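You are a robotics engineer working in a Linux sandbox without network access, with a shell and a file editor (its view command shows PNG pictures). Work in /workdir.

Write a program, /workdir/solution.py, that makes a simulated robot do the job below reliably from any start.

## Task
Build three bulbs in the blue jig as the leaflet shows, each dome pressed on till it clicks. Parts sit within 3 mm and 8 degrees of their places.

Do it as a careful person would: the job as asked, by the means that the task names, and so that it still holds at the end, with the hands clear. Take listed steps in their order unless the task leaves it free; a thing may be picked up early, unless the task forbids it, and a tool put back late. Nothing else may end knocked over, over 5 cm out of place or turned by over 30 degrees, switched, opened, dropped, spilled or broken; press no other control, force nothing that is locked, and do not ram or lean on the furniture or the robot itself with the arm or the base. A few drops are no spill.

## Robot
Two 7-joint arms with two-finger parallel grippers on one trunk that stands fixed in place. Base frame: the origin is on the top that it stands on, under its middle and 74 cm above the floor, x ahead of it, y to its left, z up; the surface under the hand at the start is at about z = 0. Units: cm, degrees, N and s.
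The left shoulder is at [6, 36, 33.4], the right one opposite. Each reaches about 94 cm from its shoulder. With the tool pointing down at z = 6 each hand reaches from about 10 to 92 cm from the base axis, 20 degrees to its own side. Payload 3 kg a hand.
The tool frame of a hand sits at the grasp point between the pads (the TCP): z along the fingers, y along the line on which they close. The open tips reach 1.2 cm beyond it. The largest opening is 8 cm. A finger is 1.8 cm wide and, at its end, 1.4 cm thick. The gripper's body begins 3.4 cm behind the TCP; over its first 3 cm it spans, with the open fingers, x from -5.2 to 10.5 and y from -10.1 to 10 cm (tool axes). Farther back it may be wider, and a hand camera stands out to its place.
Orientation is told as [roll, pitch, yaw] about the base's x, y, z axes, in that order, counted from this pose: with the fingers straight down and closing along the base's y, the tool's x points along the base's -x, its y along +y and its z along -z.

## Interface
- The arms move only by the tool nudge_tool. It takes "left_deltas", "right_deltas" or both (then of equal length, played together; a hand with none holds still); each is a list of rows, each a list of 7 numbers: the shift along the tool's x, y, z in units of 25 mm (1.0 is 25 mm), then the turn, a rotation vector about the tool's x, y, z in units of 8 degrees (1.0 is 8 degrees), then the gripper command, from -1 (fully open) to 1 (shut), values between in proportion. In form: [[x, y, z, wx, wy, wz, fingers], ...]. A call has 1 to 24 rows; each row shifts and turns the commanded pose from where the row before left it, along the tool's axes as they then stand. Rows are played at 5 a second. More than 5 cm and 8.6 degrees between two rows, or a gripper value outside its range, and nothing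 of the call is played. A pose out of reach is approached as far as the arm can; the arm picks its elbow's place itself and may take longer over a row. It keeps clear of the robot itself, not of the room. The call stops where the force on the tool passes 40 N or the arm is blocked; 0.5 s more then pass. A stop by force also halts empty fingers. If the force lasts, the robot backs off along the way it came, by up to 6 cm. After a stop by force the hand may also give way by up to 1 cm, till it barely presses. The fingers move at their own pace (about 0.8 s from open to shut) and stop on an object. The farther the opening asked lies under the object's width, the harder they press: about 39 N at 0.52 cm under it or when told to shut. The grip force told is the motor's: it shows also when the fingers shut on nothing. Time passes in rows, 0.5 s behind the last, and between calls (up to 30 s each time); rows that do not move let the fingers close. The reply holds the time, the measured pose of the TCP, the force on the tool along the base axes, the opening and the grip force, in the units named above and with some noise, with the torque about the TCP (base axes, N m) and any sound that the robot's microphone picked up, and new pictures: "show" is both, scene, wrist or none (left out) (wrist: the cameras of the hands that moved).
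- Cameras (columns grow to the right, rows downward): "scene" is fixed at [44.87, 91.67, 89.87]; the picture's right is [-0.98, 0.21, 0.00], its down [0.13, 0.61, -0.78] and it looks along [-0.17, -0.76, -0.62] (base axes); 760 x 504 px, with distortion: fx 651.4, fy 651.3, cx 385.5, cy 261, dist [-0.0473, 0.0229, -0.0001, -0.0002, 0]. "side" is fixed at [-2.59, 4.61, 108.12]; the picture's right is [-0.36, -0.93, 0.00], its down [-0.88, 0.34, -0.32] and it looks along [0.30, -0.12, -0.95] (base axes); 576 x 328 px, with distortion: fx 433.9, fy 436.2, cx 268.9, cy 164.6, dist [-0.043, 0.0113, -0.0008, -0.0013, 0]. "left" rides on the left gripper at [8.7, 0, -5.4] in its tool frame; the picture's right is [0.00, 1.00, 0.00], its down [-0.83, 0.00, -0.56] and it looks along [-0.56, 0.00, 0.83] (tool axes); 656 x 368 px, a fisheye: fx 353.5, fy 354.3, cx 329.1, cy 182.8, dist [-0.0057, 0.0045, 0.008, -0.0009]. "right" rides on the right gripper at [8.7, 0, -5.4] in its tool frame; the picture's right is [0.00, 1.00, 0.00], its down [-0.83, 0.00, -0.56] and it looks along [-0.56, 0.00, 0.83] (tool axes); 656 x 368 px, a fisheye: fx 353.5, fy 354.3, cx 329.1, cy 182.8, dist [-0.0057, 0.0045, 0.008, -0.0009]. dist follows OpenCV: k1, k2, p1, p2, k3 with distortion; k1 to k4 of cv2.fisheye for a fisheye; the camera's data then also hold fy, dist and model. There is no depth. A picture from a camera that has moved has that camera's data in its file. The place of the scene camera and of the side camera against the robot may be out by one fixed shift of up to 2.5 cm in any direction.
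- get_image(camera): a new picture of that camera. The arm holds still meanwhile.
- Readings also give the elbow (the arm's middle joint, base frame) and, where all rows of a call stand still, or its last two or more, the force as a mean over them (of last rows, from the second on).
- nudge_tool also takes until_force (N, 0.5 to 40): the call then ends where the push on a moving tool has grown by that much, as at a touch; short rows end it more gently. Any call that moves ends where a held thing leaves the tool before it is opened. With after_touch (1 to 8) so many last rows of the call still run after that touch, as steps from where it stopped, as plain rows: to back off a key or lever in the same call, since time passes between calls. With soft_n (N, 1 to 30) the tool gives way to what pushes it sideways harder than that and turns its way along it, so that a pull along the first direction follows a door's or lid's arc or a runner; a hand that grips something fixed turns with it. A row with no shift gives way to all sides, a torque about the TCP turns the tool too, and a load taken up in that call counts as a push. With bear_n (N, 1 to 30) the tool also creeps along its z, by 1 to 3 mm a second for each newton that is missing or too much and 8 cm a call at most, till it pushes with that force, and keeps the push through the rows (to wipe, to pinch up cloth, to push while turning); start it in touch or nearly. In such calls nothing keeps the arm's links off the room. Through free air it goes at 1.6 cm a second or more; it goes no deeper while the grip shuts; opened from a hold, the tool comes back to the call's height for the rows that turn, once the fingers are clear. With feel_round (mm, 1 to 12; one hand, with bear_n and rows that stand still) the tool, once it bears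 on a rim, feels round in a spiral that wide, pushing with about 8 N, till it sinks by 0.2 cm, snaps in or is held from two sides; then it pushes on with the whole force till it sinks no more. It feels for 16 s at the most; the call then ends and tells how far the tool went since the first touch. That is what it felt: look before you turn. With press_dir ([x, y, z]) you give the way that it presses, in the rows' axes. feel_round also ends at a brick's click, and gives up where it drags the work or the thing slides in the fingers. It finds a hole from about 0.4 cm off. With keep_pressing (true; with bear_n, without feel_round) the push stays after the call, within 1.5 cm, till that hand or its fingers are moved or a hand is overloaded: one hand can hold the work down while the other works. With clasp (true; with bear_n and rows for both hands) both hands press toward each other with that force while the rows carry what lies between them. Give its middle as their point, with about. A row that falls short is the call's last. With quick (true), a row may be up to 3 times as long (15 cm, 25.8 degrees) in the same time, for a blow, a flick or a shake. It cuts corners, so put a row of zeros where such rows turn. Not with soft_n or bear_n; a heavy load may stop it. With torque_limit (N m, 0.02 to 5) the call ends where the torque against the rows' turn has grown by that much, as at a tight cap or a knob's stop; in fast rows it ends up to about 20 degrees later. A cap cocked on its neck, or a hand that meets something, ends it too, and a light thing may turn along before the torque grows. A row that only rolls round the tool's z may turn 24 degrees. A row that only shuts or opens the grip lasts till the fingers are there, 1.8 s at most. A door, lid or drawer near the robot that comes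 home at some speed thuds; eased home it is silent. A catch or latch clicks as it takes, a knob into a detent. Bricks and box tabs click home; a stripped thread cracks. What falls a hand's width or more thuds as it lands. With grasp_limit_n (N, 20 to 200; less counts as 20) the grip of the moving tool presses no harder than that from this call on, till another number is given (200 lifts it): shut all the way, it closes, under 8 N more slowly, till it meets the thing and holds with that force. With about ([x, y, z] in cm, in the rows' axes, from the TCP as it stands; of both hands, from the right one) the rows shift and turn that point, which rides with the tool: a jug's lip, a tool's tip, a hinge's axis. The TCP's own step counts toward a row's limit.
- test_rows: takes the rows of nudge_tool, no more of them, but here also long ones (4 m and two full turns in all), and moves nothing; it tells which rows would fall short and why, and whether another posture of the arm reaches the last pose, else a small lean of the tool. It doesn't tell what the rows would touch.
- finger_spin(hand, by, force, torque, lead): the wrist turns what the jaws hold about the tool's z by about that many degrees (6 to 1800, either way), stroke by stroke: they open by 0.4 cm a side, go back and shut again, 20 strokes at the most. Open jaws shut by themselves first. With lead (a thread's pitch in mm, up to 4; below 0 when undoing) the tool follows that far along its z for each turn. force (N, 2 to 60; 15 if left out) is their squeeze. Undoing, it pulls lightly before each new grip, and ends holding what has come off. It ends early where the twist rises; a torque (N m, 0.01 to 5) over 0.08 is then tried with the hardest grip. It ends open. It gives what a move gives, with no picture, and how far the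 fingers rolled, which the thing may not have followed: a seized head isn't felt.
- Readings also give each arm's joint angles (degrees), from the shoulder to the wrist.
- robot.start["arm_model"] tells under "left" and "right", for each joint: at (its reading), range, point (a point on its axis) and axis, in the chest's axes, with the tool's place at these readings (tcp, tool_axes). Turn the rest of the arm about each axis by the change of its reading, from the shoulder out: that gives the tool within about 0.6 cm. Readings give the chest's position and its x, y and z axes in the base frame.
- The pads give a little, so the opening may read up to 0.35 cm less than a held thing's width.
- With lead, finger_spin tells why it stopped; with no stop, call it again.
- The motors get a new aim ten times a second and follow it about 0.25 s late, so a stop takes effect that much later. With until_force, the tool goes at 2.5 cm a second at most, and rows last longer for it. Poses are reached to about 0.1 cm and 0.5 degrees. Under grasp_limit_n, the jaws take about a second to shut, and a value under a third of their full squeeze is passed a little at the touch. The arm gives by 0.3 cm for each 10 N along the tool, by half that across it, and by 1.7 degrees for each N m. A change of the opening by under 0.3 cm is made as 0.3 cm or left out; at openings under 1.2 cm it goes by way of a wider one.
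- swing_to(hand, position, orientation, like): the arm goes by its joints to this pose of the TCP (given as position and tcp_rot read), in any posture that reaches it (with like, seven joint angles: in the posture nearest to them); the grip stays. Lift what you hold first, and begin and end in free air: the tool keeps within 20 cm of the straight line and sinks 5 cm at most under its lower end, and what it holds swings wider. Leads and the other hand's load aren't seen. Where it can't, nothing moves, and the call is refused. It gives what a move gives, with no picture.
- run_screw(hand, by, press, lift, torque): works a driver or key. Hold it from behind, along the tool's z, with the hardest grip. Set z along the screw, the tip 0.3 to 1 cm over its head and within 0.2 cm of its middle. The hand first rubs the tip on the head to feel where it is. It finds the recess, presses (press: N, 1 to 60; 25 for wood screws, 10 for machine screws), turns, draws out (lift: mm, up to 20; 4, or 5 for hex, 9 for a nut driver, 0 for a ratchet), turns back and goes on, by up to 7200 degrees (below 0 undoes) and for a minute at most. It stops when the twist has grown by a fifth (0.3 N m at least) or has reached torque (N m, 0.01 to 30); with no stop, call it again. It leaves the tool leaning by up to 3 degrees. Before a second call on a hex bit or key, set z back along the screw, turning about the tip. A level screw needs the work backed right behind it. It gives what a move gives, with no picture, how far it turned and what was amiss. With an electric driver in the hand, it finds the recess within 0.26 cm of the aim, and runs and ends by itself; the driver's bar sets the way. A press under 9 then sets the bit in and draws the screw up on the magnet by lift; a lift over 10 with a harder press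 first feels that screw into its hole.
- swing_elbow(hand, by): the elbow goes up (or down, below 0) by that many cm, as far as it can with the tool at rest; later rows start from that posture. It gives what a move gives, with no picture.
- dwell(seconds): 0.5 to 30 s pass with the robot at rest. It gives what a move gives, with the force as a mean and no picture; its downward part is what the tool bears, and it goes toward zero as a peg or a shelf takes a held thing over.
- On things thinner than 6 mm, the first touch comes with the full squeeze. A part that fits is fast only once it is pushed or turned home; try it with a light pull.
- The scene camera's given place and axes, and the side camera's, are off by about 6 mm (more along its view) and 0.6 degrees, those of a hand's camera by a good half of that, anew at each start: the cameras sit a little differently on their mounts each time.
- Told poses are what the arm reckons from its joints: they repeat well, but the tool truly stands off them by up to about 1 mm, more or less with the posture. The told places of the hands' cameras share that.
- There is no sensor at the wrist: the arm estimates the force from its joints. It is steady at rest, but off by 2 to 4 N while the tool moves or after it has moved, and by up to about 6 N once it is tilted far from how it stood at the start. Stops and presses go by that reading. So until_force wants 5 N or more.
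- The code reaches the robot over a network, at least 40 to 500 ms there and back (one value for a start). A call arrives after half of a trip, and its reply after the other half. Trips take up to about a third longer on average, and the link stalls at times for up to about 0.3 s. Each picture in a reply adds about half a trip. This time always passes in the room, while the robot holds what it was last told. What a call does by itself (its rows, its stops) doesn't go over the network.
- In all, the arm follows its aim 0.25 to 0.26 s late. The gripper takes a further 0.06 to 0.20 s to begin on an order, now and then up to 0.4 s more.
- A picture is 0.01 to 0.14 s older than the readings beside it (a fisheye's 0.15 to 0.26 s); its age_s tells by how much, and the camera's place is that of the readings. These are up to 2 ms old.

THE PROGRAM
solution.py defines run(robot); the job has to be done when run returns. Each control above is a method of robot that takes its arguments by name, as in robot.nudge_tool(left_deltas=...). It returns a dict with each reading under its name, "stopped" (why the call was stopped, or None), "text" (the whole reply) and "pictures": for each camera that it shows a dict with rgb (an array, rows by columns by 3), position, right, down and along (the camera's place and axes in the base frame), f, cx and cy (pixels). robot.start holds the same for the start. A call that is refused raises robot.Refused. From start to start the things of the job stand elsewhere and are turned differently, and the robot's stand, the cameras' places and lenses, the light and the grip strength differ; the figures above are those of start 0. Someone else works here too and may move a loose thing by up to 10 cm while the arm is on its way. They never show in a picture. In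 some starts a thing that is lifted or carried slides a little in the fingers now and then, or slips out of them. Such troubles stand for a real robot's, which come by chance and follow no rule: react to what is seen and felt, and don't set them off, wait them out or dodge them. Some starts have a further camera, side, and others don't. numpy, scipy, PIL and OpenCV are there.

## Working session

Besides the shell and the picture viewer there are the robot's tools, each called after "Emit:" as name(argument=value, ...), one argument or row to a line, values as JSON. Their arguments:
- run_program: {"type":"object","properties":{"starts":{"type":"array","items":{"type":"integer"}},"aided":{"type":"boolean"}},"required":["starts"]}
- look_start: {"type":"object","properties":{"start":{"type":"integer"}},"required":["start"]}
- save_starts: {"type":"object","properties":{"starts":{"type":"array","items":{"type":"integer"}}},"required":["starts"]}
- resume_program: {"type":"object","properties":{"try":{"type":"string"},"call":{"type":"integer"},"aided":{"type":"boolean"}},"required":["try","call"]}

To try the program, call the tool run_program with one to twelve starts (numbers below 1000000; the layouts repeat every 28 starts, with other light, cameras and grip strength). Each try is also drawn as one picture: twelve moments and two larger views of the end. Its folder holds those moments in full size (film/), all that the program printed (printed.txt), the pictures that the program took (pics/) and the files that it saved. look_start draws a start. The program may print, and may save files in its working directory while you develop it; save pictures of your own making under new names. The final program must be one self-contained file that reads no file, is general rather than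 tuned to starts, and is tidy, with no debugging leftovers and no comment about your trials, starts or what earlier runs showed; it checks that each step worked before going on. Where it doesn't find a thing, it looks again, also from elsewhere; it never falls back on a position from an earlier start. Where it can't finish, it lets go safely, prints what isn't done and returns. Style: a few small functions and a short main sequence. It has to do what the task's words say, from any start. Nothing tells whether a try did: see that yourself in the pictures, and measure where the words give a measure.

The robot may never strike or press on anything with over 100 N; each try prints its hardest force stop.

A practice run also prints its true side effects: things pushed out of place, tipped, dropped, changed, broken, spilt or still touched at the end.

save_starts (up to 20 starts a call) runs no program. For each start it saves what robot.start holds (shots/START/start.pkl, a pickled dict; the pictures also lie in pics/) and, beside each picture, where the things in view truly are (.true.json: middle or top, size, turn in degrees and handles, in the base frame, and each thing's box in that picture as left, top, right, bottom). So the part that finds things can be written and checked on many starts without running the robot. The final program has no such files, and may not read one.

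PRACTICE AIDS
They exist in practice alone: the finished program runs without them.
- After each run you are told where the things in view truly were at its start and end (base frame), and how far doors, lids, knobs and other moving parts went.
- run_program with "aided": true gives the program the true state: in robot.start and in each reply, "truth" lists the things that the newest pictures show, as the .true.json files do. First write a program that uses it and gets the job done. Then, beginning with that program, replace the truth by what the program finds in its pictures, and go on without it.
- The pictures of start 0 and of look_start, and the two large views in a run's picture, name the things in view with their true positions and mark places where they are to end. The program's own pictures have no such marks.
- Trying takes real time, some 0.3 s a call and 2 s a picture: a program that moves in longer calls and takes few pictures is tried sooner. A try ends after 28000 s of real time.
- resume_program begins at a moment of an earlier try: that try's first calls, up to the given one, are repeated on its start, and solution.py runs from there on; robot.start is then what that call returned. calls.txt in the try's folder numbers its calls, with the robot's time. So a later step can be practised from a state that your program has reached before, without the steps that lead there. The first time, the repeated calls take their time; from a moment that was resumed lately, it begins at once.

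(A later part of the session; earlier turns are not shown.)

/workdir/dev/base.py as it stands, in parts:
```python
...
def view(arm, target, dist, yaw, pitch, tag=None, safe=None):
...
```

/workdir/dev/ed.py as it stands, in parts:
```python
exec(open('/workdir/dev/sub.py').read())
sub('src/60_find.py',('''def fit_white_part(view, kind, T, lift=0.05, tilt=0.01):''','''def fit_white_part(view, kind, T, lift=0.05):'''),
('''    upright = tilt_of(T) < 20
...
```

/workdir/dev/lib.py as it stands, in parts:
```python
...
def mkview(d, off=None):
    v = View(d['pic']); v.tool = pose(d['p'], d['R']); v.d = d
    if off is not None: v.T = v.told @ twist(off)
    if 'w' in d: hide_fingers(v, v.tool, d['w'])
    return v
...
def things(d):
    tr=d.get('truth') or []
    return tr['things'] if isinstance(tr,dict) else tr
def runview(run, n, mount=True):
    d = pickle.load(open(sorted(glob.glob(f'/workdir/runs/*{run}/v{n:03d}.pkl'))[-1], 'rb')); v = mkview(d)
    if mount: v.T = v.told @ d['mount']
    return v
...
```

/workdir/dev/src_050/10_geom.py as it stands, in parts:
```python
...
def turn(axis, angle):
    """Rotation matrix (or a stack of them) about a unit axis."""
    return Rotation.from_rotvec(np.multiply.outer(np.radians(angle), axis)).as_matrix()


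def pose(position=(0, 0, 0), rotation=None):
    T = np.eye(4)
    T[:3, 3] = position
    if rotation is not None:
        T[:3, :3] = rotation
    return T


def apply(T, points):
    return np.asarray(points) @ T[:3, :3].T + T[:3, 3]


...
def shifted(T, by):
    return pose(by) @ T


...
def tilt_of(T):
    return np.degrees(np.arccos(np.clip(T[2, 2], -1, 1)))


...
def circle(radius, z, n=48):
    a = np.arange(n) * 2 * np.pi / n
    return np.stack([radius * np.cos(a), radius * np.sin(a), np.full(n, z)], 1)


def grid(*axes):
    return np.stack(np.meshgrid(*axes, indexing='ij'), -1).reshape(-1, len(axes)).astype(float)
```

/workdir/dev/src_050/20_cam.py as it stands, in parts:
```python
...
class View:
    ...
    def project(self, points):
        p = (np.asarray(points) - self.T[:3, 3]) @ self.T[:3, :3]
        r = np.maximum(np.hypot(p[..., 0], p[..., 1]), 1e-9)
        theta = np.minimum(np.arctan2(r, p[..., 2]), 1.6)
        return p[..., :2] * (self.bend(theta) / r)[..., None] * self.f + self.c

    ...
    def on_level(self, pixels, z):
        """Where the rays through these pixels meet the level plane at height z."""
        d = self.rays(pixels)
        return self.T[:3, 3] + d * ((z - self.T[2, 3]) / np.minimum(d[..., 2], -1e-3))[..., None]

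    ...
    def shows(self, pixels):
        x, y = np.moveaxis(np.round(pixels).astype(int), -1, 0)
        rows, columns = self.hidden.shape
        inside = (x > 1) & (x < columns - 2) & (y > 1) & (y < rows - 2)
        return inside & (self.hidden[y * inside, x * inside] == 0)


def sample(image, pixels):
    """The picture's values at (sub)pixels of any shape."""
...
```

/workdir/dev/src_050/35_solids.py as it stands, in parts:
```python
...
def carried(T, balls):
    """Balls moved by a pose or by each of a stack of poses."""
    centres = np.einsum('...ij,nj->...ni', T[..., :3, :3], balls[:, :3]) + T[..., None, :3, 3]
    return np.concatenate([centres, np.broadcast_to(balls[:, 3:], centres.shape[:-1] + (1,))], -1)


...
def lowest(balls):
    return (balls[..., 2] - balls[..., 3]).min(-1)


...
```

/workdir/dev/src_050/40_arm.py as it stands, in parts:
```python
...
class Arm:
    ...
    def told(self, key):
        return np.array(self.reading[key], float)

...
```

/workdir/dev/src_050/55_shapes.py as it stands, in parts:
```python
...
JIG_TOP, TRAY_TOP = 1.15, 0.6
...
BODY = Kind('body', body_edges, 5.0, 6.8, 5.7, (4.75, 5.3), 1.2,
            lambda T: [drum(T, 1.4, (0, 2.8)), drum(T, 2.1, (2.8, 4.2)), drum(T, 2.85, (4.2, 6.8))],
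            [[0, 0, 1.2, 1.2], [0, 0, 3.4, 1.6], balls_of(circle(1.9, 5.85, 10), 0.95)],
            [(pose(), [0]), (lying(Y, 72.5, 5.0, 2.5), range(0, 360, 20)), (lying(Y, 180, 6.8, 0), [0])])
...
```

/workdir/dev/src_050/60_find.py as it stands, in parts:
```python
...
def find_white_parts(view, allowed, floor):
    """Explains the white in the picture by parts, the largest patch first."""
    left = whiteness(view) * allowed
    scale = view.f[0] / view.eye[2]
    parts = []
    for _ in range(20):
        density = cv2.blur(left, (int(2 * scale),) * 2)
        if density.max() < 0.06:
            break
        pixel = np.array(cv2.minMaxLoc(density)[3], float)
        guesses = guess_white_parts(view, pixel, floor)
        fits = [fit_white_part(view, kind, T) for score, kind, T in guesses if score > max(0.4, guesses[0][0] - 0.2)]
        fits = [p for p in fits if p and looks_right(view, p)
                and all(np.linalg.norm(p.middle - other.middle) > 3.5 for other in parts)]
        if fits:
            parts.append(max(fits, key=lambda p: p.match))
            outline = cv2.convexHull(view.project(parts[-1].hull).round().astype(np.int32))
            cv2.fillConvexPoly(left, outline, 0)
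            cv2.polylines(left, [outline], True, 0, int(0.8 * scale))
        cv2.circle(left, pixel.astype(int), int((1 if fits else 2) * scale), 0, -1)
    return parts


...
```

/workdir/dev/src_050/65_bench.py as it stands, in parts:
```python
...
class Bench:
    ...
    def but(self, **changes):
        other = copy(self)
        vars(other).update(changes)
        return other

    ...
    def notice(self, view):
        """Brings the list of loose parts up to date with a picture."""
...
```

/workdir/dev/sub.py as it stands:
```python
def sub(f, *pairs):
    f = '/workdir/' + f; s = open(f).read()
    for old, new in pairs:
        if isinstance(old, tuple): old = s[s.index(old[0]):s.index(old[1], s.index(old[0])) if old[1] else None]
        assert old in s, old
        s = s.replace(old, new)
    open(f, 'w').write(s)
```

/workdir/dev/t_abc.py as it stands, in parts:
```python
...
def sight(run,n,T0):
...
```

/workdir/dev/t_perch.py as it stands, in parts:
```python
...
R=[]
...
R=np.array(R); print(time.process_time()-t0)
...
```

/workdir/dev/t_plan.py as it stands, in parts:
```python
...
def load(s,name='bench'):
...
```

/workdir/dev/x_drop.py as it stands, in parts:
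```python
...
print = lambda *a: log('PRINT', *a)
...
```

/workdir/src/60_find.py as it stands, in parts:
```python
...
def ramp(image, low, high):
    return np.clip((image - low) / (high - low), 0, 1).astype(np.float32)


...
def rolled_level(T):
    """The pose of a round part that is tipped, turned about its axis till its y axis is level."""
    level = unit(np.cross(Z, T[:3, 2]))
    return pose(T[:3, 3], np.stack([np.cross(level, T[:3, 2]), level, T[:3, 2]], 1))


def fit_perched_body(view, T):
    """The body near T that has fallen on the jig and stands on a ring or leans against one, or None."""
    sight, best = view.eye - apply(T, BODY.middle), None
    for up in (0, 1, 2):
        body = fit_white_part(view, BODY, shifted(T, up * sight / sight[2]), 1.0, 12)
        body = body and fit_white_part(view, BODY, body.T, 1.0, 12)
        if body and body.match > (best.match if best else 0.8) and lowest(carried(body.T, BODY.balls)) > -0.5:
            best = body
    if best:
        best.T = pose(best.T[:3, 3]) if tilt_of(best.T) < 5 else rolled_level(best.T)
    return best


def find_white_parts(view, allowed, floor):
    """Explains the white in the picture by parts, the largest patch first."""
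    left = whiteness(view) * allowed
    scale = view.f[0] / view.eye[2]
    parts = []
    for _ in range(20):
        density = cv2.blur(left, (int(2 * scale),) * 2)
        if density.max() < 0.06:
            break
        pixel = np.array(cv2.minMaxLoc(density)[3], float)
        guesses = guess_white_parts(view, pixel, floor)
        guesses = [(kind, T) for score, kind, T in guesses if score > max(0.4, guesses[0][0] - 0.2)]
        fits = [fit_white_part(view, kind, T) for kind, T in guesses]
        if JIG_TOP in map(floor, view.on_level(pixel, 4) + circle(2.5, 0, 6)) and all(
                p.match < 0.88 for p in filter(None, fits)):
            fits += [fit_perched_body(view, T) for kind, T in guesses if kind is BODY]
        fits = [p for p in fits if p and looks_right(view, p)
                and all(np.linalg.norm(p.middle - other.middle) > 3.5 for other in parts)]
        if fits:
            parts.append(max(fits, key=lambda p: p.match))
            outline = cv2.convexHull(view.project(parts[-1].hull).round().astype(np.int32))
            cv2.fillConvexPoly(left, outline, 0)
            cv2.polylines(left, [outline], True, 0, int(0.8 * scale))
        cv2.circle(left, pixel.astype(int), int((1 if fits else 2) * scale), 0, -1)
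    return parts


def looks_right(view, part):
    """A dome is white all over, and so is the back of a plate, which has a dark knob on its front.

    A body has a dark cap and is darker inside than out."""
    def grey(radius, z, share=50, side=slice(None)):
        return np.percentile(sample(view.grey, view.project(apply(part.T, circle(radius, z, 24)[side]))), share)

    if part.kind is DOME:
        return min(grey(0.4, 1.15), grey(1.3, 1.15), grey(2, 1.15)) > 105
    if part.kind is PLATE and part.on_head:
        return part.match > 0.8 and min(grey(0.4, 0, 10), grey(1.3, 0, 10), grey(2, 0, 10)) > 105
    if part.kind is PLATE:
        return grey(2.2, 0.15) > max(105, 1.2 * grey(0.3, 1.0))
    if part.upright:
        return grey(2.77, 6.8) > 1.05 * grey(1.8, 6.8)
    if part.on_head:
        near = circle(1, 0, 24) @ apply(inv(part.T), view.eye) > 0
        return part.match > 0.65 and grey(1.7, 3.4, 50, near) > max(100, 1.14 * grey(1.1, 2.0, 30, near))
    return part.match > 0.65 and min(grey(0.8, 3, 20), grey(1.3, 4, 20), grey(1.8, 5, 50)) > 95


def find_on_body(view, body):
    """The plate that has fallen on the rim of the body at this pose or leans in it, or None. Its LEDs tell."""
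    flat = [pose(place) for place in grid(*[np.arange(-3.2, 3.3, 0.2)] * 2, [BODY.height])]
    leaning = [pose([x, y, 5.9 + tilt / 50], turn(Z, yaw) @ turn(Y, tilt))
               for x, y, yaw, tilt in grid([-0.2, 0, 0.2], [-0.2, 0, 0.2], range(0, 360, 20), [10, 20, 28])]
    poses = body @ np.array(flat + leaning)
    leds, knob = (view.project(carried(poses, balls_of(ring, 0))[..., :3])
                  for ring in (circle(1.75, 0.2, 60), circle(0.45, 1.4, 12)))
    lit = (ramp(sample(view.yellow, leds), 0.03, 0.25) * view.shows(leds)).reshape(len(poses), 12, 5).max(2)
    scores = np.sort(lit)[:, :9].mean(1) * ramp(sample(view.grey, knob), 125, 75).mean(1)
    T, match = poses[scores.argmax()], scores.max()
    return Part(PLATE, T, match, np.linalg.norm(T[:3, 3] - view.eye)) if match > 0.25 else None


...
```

```bash
cd /workdir && cat > dev/t_perch2.py <<'EOF'
__name__='x'
exec(open('/workdir/dev/t_plan.py').read())
_f=fit_white_part; _l=looks_right; _g=guess_white_parts
def fit_white_part(view,kind,T,*a):
    r=_f(view,kind,T,*a); print('   fit',kind.name,a,apply(T,3.4*Z).round(1),round(tilt_of(T)),'->',r and (apply(r.T,3.4*Z).round(1),round(tilt_of(r.T)),round(r.match,2))); return r
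def looks_right(v,p):
    r=_l(v,p); print('   looks',r); return r
def guess_white_parts(*a):
    r=_g(*a); print(' guess',[(round(s,2),k.name,round(tilt_of(T))) for s,k,T in r]); return r
ims=[]
for s,n,c in ((489,34,[29.2,-39.8,4.6]),(489,35,[29.2,-39.8,4.6]),(494,27,[25.3,-66.4,6.6])):
    arms,b,d=load(s,'last'); v=runview(f'050_start{s}',n); print(s,n)
    bb=b.but(parts=[],seen=b.seen.copy()); bb.within=lambda Q: np.linalg.norm((Q-c)[...,:2],axis=-1)<7; bb.notice(v)
EOF
python3 dev/t_perch2.py 2>&1 | sed 's/array//g; s/np.float64//g' | head -70
cat > dev/t_led.py <<'EOF'
exec(open('/workdir/dev/lib.py').read())
for f,c,t in pickle.load(open('/workdir/dev/onbody.pkl','rb'))[::7]:
    dd=pickle.load(open(f,'rb')); v=mkview(dd); v.T=v.told@dd['mount']
    if t['tilt']: continue
    T=pose(c-0.7*Z); y=np.max([sample(v.yellow,v.project(apply(T,circle(r,0.2,60)))) for r in (1.6,1.75,1.9)],0).reshape(12,5).max(1)
    print(f[-20:],round(np.linalg.norm(v.eye-c)),np.percentile(y,[0,50,100]),np.median(sample(v.yellow,v.project(apply(T,circle(2.3,0.2,60))))).round(3),sample(v.grey,v.project(apply(T,circle(0.45,1.4,12)))).mean().round(),sample(v.grey,v.project(apply(T,circle(2.3,.2,12)))).mean().round())
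EOF
python3 dev/t_led.py; sed -n 6,26p src/20_cam.py
```

```text
489 34
 guess [(np.float32(0.66), 'dome', 0), (np.float32(0.64), 'body', 180), (np.float32(0.61), 'plate', 147), (np.float32(0.58), 'body', 72), (np.float32(0.54), 'plate', 180), (np.float32(0.4), 'plate', 0), (np.float32(0.39), 'body', 0)]
   fit dome () [ 29.7 -38.    4.6] 0 -> None
   fit body () [ 30.  -37.8   4.5] 180 -> None
   fit plate () [ 29.4 -38.7  -0.2] 147 -> None
   fit body () [ 29.2 -39.7   3.2] 72 -> None
   fit plate () [ 28.6 -37.4  -0.8] 180 -> None
   fit body (1.0, 12) [ 30.  -37.8   4.5] 180 -> None
   fit body (1.0, 12) [ 29.9 -37.8   5.5] 180 -> None
   fit body (1.0, 12) [ 29.9 -37.8   6.5] 180 -> None
   fit body (1.0, 12) [ 29.2 -39.7   3.2] 72 -> (([ 29.2, -39.7,   4.3]), 54, (0.76))
   fit body (1.0, 12) [ 29.2 -39.7   4.3] 54 -> (([ 29.2, -39.7,   4.3]), 53, (0.89))
   fit body (1.0, 12) [ 29.2 -39.7   4.2] 72 -> (([ 29.2, -39.7,   4.3]), 54, (0.79))
   fit body (1.0, 12) [ 29.2 -39.7   4.3] 54 -> (([ 29.2, -39.7,   4.3]), 53, (0.89))
   fit body (1.0, 12) [ 29.2 -39.7   5.2] 72 -> (([ 29.2, -39.7,   4.3]), 54, (0.78))
   fit body (1.0, 12) [ 29.2 -39.7   4.3] 54 -> (([ 29.2, -39.7,   4.3]), 53, (0.89))
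   looks False
 guess [(np.float32(0.65), 'dome', 0), (np.float32(0.62), 'body', 61), (np.float32(0.59), 'plate', 147), (np.float32(0.58), 'body', 180), (np.float32(0.56), 'plate', 180), (np.float32(0.41), 'plate', 0), (np.float32(0.36), 'body', 0)]
   fit dome () [ 29.7 -38.    4.6] 0 -> None
   fit body () [ 27.2 -37.1   2.5] 61 -> None
   fit plate () [ 31.6 -39.4  -0.2] 147 -> None
   fit body () [ 28.8 -37.7   4.5] 180 -> None
   fit plate () [ 28.5 -37.4  -0.8] 180 -> None
   fit body (1.0, 12) [ 27.2 -37.1   2.5] 61 -> None
   fit body (1.0, 12) [ 27.3 -37.1   3.5] 61 -> None
   fit body (1.0, 12) [ 27.3 -37.1   4.5] 61 -> None
   fit body (1.0, 12) [ 28.8 -37.7   4.5] 180 -> None
   fit body (1.0, 12) [ 28.8 -37.7   5.5] 180 -> None
   fit body (1.0, 12) [ 28.8 -37.7   6.5] 180 -> None
 guess [(np.float32(0.67), 'dome', 0), (np.float32(0.66), 'body', 72), (np.float32(0.61), 'body', 180), (np.float32(0.56), 'plate', 147), (np.float32(0.56), 'plate', 180), (np.float32(0.4), 'body', 0), (np.float32(0.39), 'plate', 0)]
   fit dome () [ 29.8 -37.9   4.6] 0 -> None
   fit body () [ 29.4 -39.9   3.2] 72 -> None
   fit body () [ 28.8 -37.6   4.5] 180 -> None
   fit plate () [ 29.8 -37.9  -0.2] 147 -> None
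   fit plate () [ 28.6 -37.6  -0.8] 180 -> None
   fit body (1.0, 12) [ 29.4 -39.9   3.2] 72 -> (([ 29.1, -39.7,   4.2]), 59, (0.58))
   fit body (1.0, 12) [ 29.1 -39.7   4.2] 59 -> (([ 29.2, -39.7,   4.3]), 53, (0.89))
   fit body (1.0, 12) [ 29.4 -39.8   4.2] 72 -> (([ 29.2, -39.7,   4.3]), 54, (0.76))
   fit body (1.0, 12) [ 29.2 -39.7   4.3] 54 -> (([ 29.2, -39.7,   4.3]), 53, (0.89))
   fit body (1.0, 12) [ 29.4 -39.8   5.2] 72 -> (([ 29.2, -39.7,   4.3]), 54, (0.77))
   fit body (1.0, 12) [ 29.2 -39.7   4.3] 54 -> (([ 29.2, -39.7,   4.3]), 53, (0.89))
   fit body (1.0, 12) [ 28.8 -37.6   4.5] 180 -> None
   fit body (1.0, 12) [ 28.8 -37.6   5.5] 180 -> None
   fit body (1.0, 12) [ 28.8 -37.6   6.5] 180 -> None
   looks False
 guess [(np.float32(0.63), 'dome', 0), (np.float32(0.59), 'plate', 147), (np.float32(0.58), 'body', 72), (np.float32(0.57), 'body', 180), (np.float32(0.54), 'plate', 180), (np.float32(0.38), 'plate', 0), (np.float32(0.37), 'body', 0)]
   fit dome () [ 29.  -37.9   4.6] 0 -> None
   fit plate () [ 29.6 -38.5  -0.2] 147 -> None
   fit body () [ 28.7 -39.9   3.2] 72 -> None
   fit body () [ 30.2 -37.8   4.5] 180 -> None
   fit plate () [ 28.6 -37.4  -0.8] 180 -> None
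   fit body (1.0, 12) [ 28.7 -39.9   3.2] 72 -> None
   fit body (1.0, 12) [ 28.7 -39.8   4.2] 72 -> (([ 29.2, -39.7,   4.2]), 58, (0.59))
   fit body (1.0, 12) [ 29.2 -39.7   4.2] 58 -> (([ 29.2, -39.7,   4.3]), 53, (0.89))
   fit body (1.0, 12) [ 28.7 -39.8   5.2] 72 -> (([ 29.2, -39.7,   4.3]), 54, (0.83))
   fit body (1.0, 12) [ 29.2 -39.7   4.3] 54 -> (([ 29.2, -39.7,   4.3]), 53, (0.89))
   fit body (1.0, 12) [ 30.2 -37.8   4.5] 180 -> None
   fit body (1.0, 12) [ 30.2 -37.8   5.5] 180 -> None
   fit body (1.0, 12) [ 30.1 -37.8   6.5] 180 -> None
   looks False
 guess [(np.float32(0.57), 'body', 72), (np.float32(0.56), 'plate', 147), (np.float32(0.44), 'plate', 180), (np.float32(0.43), 'dome', 0), (np.float32(0.4), 'body', 180), (np.float32(0.32), 'plate', 0), (np.float32(0.23), 'body', 0)]
   fit body () [ 28.7 -40.3   3.2] 72 -> None
   fit plate () [ 29.  -37.9  -0.2] 147 -> None
   fit plate () [ 29.5 -38.9  -0.8] 180 -> None
   fit dome () [ 29.2 -41.9   4.6] 0 -> None
   fit body () [ 29.2 -41.8   4.5] 180 -> None
   fit body (1.0, 12) [ 28.7 -40.3   3.2] 72 -> None
   fit body (1.0, 12) [ 28.7 -40.3   4.2] 72 -> None
   fit body (1.0, 12) [ 28.7 -40.2   5.2] 72 -> None
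   fit body (1.0, 12) [ 29.2 -41.8   4.5] 180 -> None
50_start486/v060.pkl 29 [0.07 0.08 0.09] -0.006 75.0 190.0
50_start486/v080.pkl 30 [0.06 0.08 0.09] -0.009 97.0 215.0
50_start486/v101.pkl 34 [0.03 0.06 0.08] -0.016 126.0 172.0
50_start487/v081.pkl 29 [0.08 0.1  0.1 ] -0.005 68.0 185.0
50_start487/v111.pkl 36 [0.03 0.05 0.06] -0.009 118.0 159.0
50_start487/v133.pkl 36 [0.02 0.04 0.06] -0.007 107.0 152.0
50_start487/v140.pkl 36 [0.02 0.04 0.06] -0.009 120.0 158.0
50_start487/v164.pkl 26 [0.05 0.09 0.11] -0.002 83.0 186.0
50_start487/v207.pkl 26 [0.04 0.1  0.12] -0.003 87.0 188.0
50_start490/v089.pkl 29 [0.07 0.09 0.1 ] -0.008 109.0 195.0
50_start490/v114.pkl 29 [0.07 0.08 0.09] -0.008 81.0 203.0
50_start493/v087.pkl 34 [0.07 0.08 0.1 ] -0.007 117.0 204.0
50_start493/v111.pkl 22 [0.11 0.14 0.17] -0.004 76.0 188.0
    def __init__(self, picture):
        rgb = np.asarray(picture['rgb'], np.float32) + 1
        some = rgb[::4, ::4].reshape(-1, 3)
        colourful = np.ptp(some, axis=1) / some.mean(1)
        greys = some[colourful < max(0.35, np.percentile(colourful, 20))]
        cast = np.median(greys / greys.mean(1, keepdims=True), 0)
        self.rgb = rgb / cast * (80 / np.percentile(greys.mean(1), 45))     # the top comes out a grey of about 80
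        self.grey = self.rgb.mean(2)
        smooth = cv2.GaussianBlur(self.rgb, (0, 0), 0.8)
        r, g, b = np.moveaxis(smooth / (smooth.sum(2, keepdims=True) + 40), 2, 0)
        self.blue, self.green = b - 0.7 * r - 0.3 * g, g - np.maximum(r, b)
        self.yellow, self.red = np.minimum(r, g) - b, r - np.maximum(g, b)
        self.hidden = np.zeros(self.grey.shape, np.uint8)
        self.f = np.array([picture['f'], picture.get('fy', picture['f'])], float)
        self.c = np.array([picture['cx'], picture['cy']], float)
        self.k = np.array(picture.get('dist', np.zeros(5)), float)
        self.fisheye = picture.get('model') == 'fisheye'
        axes = np.array([picture['right'], picture['down'], picture['along']], float).T
        self.told = pose(picture['position'], Rotation.from_matrix(axes).as_matrix())
        self.T = self.told
```

```bash
cd /workdir && cat > dev/ed3.py <<'EOF'
exec(open('/workdir/dev/sub.py').read())
sub('src/60_find.py',
('''    return part.match > 0.65 and min(grey(0.8, 3, 20), grey(1.3, 4, 20), grey(1.8, 5, 50)) > 95
''','''    return part.match > 0.85 or part.match > 0.65 and min(grey(0.8, 3, 20), grey(1.3, 4, 20), grey(1.8, 5, 50)) > 95
'''),
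('''    lit = (ramp(sample(view.yellow, leds), 0.03, 0.25) * view.shows(leds)).reshape(len(poses), 12, 5).max(2)
    scores = np.sort(lit)[:, :9].mean(1) * ramp(sample(view.grey, knob), 125, 75).mean(1)
''','''    lit = (ramp(sample(view.yellow, leds), 0, 0.16) * view.shows(leds)).reshape(len(poses), 12, 5).max(2)
    dark = 1 - sample(view.grey, knob).mean(1) / sample(view.grey, leds).mean(1)
    scores = np.sort(lit)[:, :9].mean(1) * np.maximum(dark, 0)
'''),
('if match > 0.25 else None','if match > 0.04 else None'))
EOF
python3 dev/ed3.py; python3 dev/t_perch.py 2>&1 | grep -v "Warn\|r=R\|return _" | sed 's/array//g; s/np.float64//g'; python3 dev/t_perch2.py 2>&1 | sed 's/array//g; s/np.float[0-9]*//g' | sed -n '/^489 35/,$p' | grep -v "None$" | head -50
```

```text
489 v033.pkl d34 [('body', ([-0.27,  0.37, -0.96]), 53, (0.88))] 1.2s
489 v034.pkl d20 [('body', ([-0.03,  0.07, -0.29]), 53, (0.89))] 1.0s
489 v035.pkl d34 [('body', ([-0.2 ,  0.05, -0.61]), 52, (0.94))] 1.5s
489 v036.pkl d37 [('body', ([-0.2 , -0.17, -0.56]), 53, (0.97))] 1.9s
489 v037.pkl d38 [('body', ([ 0.56,  0.66, -1.42]), 72, (0.92))] 1.2s
489 v038.pkl d20 [('body', ([-0.05,  0.06, -0.27]), 53, (0.9))] 1.2s
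489 v039.pkl d34 [('body', ([-0.25,  0.07, -0.72]), 52, (0.95))] 1.5s
494 v024.pkl d31 [('body', ([ 0.09,  0.29, -0.29]), 0, (1.0))] 0.6s
494 v025.pkl d15 [('body', ([ 0.28, -0.06, -0.08]), 6, (0.92))] 1.0s
494 v026.pkl d31 [('body', ([-0.01,  0.28, -0.34]), 0, (1.0))] 0.6s
494 v027.pkl d15 [] 1.3s
494 v028.pkl d31 [('body', ([-0.14,  0.29, -0.34]), 0, (0.98))] 0.7s
0.033133246000002003
((486.0), (0.0)) 19 lost 0 m [0.14 0.25 0.58] tilt [0. 0. 0.] err [-0.08 -0.06  0.  ] [0.22 0.26 0.  ]
((486.0), (20.0)) 16 lost 0 m [0.1  0.28 0.33] tilt [10. 15. 28.] err [ 0.03 -0.   -0.13] [0.4  0.16 0.21]
((487.0), (0.0)) 30 lost 0 m [0.08 0.21 0.48] tilt [ 0.  5. 28.] err [-1.48  0.18 -0.21] [3.43 0.56 0.71]
((487.0), (20.0)) 17 lost 0 m [0.08 0.27 0.49] tilt [ 0. 20. 20.] err [-0.11  0.03 -0.44] [3.43 0.52 0.61]
((487.0), (31.0)) 4 lost 0 m [0.08 0.19 0.28] tilt [ 0. 28. 28.] err [-0.09  0.03 -0.72] [2.82 0.24 0.72]
((490.0), (0.0)) 18 lost 0 m [0.19 0.28 0.67] tilt [0. 0. 0.] err [ 0.12 -0.12  0.  ] [0.33 0.32 0.  ]
((492.0), (25.0)) 10 lost 0 m [0.09 0.21 0.27] tilt [10. 10. 28.] err [-0.03  0.05 -0.21] [0.23 0.12 0.21]
((492.0), (26.0)) 3 lost 0 m [0.19 0.2  0.23] tilt [10. 10. 28.] err [ 0.07  0.01 -0.21] [0.15 0.14 0.21]
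((492.0), (28.0)) 5 lost 0 m [0.09 0.2  0.22] tilt [10. 10. 28.] err [-0.03  0.05 -0.21] [0.23 0.14 0.21]
((493.0), (0.0)) 13 lost 0 m [0.14 0.27 0.55] tilt [0. 0. 0.] err [-0.06  0.03  0.  ] [0.35 0.22 0.  ]
489 35
 guess [((0.74), 'dome', 0), ((0.69), 'body', 180), ((0.67), 'body', 72), ((0.63), 'plate', 180), ((0.62), 'plate', 147), ((0.47), 'body', 0), ((0.42), 'plate', 0)]
   fit body () [ 28.5 -39.8   3.2] 72 -> (([ 28.7, -39.7,   2.8]), 53, (0.69))
   fit body (1.0, 12) [ 28.5 -39.8   3.2] 72 -> (([ 29. , -39.8,   3.9]), 52, (0.95))
   fit body (1.0, 12) [ 29.  -39.8   3.9] 52 -> (([ 29. , -39.8,   4. ]), 52, (0.94))
   fit body (1.0, 12) [ 28.8 -39.8   4.2] 72 -> (([ 29. , -39.8,   4. ]), 52, (0.95))
   fit body (1.0, 12) [ 29.  -39.8   4. ] 52 -> (([ 29. , -39.8,   4. ]), 52, (0.94))
   fit body (1.0, 12) [ 29.  -39.7   5.2] 72 -> (([ 29. , -39.8,   4. ]), 52, (0.94))
   fit body (1.0, 12) [ 29.  -39.8   4. ] 52 -> (([ 29. , -39.8,   4. ]), 52, (0.94))
   looks False
   looks True
494 27
 guess [((0.57), 'body', 72), ((0.52), 'plate', 147), ((0.46), 'plate', 180), ((0.45), 'dome', 0), ((0.44), 'body', 180), ((0.43), 'body', 0), ((0.35), 'plate', 0)]
 guess [((0.6), 'body', 72), ((0.51), 'plate', 147), ((0.46), 'plate', 180), ((0.45), 'dome', 0), ((0.4), 'body', 0), ((0.36), 'body', 180), ((0.32), 'plate', 0)]
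 guess [((0.56), 'body', 61), ((0.53), 'body', 180), ((0.51), 'plate', 147), ((0.45), 'dome', 0), ((0.45), 'body', 0), ((0.38), 'plate', 180), ((0.32), 'plate', 0)]
 guess [((0.51), 'body', 61), ((0.44), 'plate', 147), ((0.39), 'body', 0), ((0.38), 'plate', 0), ((0.36), 'body', 180), ((0.36), 'dome', 0), ((0.35), 'plate', 180)]
 guess [((0.56), 'body', 72), ((0.51), 'plate', 147), ((0.47), 'plate', 180), ((0.44), 'body', 180), ((0.39), 'plate', 0), ((0.39), 'dome', 0), ((0.39), 'body', 0)]
 guess [((0.62), 'body', 61), ((0.51), 'body', 0), ((0.47), 'dome', 0), ((0.45), 'plate', 147), ((0.39), 'plate', 180), ((0.34), 'body', 180), ((0.32), 'plate', 0)]
   fit body (1.0, 12) [ 25.1 -66.7   6.6] 0 -> (([ 25.2, -66.5,   6.5]), 4, (0.92))
   fit body (1.0, 12) [ 25.2 -66.5   6.5] 4 -> (([ 25.4, -66.3,   6.5]), 3, (0.93))
   looks False
 guess [((0.54), 'body', 180), ((0.51), 'plate', 147), ((0.5), 'body', 61), ((0.46), 'dome', 0), ((0.42), 'plate', 180), ((0.35), 'plate', 0), ((0.24), 'body', 0)]
 guess [((0.62), 'body', 61), ((0.46), 'plate', 147), ((0.43), 'body', 180), ((0.43), 'dome', 0), ((0.41), 'plate', 180), ((0.32), 'plate', 0), ((0.21), 'body', 0)]
 guess [((0.59), 'body', 61), ((0.51), 'dome', 0), ((0.48), 'body', 180), ((0.43), 'plate', 147), ((0.39), 'plate', 180), ((0.39), 'plate', 0), ((0.37), 'body', 0)]
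 guess [((0.55), 'body', 0), ((0.53), 'plate', 147), ((0.53), 'body', 72), ((0.49), 'body', 180), ((0.48), 'dome', 0), ((0.44), 'plate', 180), ((0.32), 'plate', 0)]
   fit body (1.0, 12) [ 25.  -66.6   6.6] 0 -> (([ 25.3, -66.3,   6.5]), 2, (0.95))
   fit body (1.0, 12) [ 25.3 -66.3   6.5] 2 -> (([ 25.4, -66.3,   6.5]), 3, (0.92))
   looks False
```

```bash
cd /workdir && cat > dev/ed3.py <<'EOF'
exec(open('/workdir/dev/sub.py').read())
sub('src/60_find.py',
('''    sight, best = view.eye - apply(T, BODY.middle), None
    for up in (0, 1, 2):
        body = fit_white_part(view, BODY, shifted(T, up * sight / sight[2]), 1.0, 12)
        body = body and fit_white_part(view, BODY, body.T, 1.0, 12)
        if body and body.match > (best.match if best else 0.8) and lowest(carried(body.T, BODY.balls)) > -0.5:
            best = body
    if best:
        best.T = pose(best.T[:3, 3]) if tilt_of(best.T) < 5 else rolled_level(best.T)
    return best
''','''    sight, best = view.eye - apply(T, BODY.middle), None
    for up in (0, 1, 2):
        body = fit_white_part(view, BODY, shifted(T, up * sight / sight[2]), 1.0, 12)
        if body and tilt_of(body.T) < 8:
            body = fit_white_part(view, BODY, pose(body.middle - BODY.middle), 1.0)
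        elif body:
            body = fit_white_part(view, BODY, rolled_level(body.T), 1.0, 12)
        if body and body.match > (best.match if best else 0.8) and lowest(carried(body.T, BODY.balls)) > -0.5:
            best = body
    return best
'''),
('''        guesses = [(kind, T) for score, kind, T in guesses if score > max(0.4, guesses[0][0] - 0.2)]
        fits = [fit_white_part(view, kind, T) for kind, T in guesses]
        if JIG_TOP in map(floor, view.on_level(pixel, 4) + circle(2.5, 0, 6)) and all(
                p.match < 0.88 for p in filter(None, fits)):
            fits += [fit_perched_body(view, T) for kind, T in guesses if kind is BODY]
''','''        fits = [fit_white_part(view, kind, T) for score, kind, T in guesses if score > max(0.4, guesses[0][0] - 0.2)]
        on_jig = JIG_TOP in map(floor, view.on_level(pixel, 4) + circle(2.5, 0, 6))
        if on_jig and not any(p and p.match > 0.88 for p in fits):
            fits += [fit_perched_body(view, T) for _, kind, T in guesses if kind is BODY and tilt_of(T) < 135]
'''),
('''    leaning = [pose([x, y, 5.9 + tilt / 50], turn(Z, yaw) @ turn(Y, tilt))
               for x, y, yaw, tilt in grid([-0.2, 0, 0.2], [-0.2, 0, 0.2], range(0, 360, 20), [10, 20, 28])]
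''','''    leaning = [pose([x, y, 6.35], turn(Z, yaw) @ turn(Y, 23))
               for x, y, yaw in grid([-0.2, 0, 0.2], [-0.2, 0, 0.2], range(0, 360, 15))]
'''))
EOF
python3 dev/ed3.py; python3 dev/t_perch.py 2>&1 | grep -v "Warn\|r=R\|return _" | sed 's/array//g; s/np.float64//g'
cat > dev/t_fpplate.py <<'EOF'
exec(open('/workdir/dev/lib.py').read())
import random; random.seed(1)
F=sorted(glob.glob('/workdir/runs/0[2345][0-9]_start*/v*.pkl')); random.shuffle(F); R=[]; t0=time.time()
for f in F:
    if time.time()-t0>100: break
    dd=pickle.load(open(f,'rb'))
    if dd['held'] or not dd.get('truth'): continue
    T=things(dd); pl=[np.array(t['centre']) for t in T if 'plate' in t['name']]
    bs=[np.array(t['centre']) for t in T if t['name']=='bulb body' and abs(t['centre'][2]-4.6)<.1]
    bs=[c for c in bs if all(np.linalg.norm(p[:2]-c[:2])>4 or p[2]<5 for p in pl)]
    if not bs: continue
    v=mkview(dd); v.T=v.told@dd['mount']
    for c in bs:
        p=find_on_body(v,pose(c-3.4*Z)); R.append((p.match if p else 0,f))
R.sort(reverse=True); print(len(R),[(round(m,3),f[-22:]) for m,f in R[:8]])
EOF
python3 dev/t_fpplate.py | sed 's/np.float[0-9]*//g'
```

```text
489 v033.pkl d34 [('body', ([-0.26,  0.36, -0.92]), 53, (0.88))] 1.3s
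489 v034.pkl d20 [('body', ([-0.03,  0.07, -0.28]), 53, (0.89))] 1.0s
489 v035.pkl d34 [('body', ([-0.2 ,  0.05, -0.61]), 52, (0.93))] 1.6s
489 v036.pkl d37 [('body', ([-0.2 , -0.17, -0.55]), 53, (0.97))] 1.9s
489 v037.pkl d38 [('body', ([ 0.56,  0.66, -1.42]), 72, (0.92))] 1.2s
489 v038.pkl d20 [('body', ([-0.05,  0.06, -0.27]), 53, (0.9))] 1.1s
489 v039.pkl d34 [('body', ([-0.25,  0.07, -0.71]), 52, (0.95))] 1.5s
494 v024.pkl d31 [('body', ([ 0.05, -0.02, -0.26]), 0, (1.0))] 0.6s
494 v025.pkl d15 [('body', ([ 0.22, -0.25, -0.08]), 6, (0.89))] 1.0s
494 v026.pkl d31 [('body', ([ 0.03, -0.02, -0.29]), 0, (1.0))] 0.7s
494 v027.pkl d15 [('body', ([ 0.02, -0.02, -0.08]), 0, (0.92))] 1.0s
494 v028.pkl d31 [('body', ([ 0.01, -0.  , -0.27]), 0, (0.96))] 0.6s
0.02589195999999916
((486.0), (0.0)) 19 lost 0 m [0.14 0.25 0.58] tilt [0. 0. 0.] err [-0.08 -0.06  0.  ] [0.22 0.26 0.  ]
((486.0), (20.0)) 16 lost 0 m [0.09 0.24 0.28] tilt [23. 23. 23.] err [ 0.16  0.07 -0.01] [0.36 0.2  0.01]
((487.0), (0.0)) 30 lost 0 m [0.08 0.2  0.39] tilt [ 0.  11.5 23. ] err [-1.46 -0.04 -0.25] [3.46 0.58 0.51]
((487.0), (20.0)) 17 lost 0 m [0.08 0.22 0.39] tilt [ 0. 23. 23.] err [-0.06 -0.02 -0.41] [3.43 0.52 0.41]
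((487.0), (31.0)) 4 lost 0 m [0.08 0.15 0.25] tilt [ 0. 23. 23.] err [-0.04 -0.04 -0.81] [2.82 0.25 0.81]
((490.0), (0.0)) 18 lost 0 m [0.19 0.28 0.67] tilt [0. 0. 0.] err [ 0.12 -0.12  0.  ] [0.33 0.32 0.  ]
((492.0), (25.0)) 10 lost 0 m [0.07 0.17 0.2 ] tilt [23. 23. 23.] err [-0.13  0.03 -0.01] [0.18 0.15 0.01]
((492.0), (26.0)) 3 lost 0 m [0.17 0.18 0.19] tilt [23. 23. 23.] err [-0.07  0.03 -0.01] [0.08 0.1  0.01]
((492.0), (28.0)) 5 lost 0 m [0.08 0.17 0.2 ] tilt [ 0. 23. 23.] err [-0.17  0.03 -0.01] [0.17 0.15 0.5 ]
((493.0), (0.0)) 13 lost 0 m [0.14 0.27 0.55] tilt [0. 0. 0.] err [-0.06  0.03  0.  ] [0.35 0.22 0.  ]
2632 [((0.152), '/046_start233/v074.pkl'), ((0.066), '/050_start488/v045.pkl'), ((0.056), '/034_start255/v042.pkl'), ((0.048), '/034_start255/v040.pkl'), ((0.045), '/022_start117/v055.pkl'), ((0.042), '/034_start255/v041.pkl'), (0, '/050_start495/v075.pkl'), (0, '/050_start495/v075.pkl')]
```

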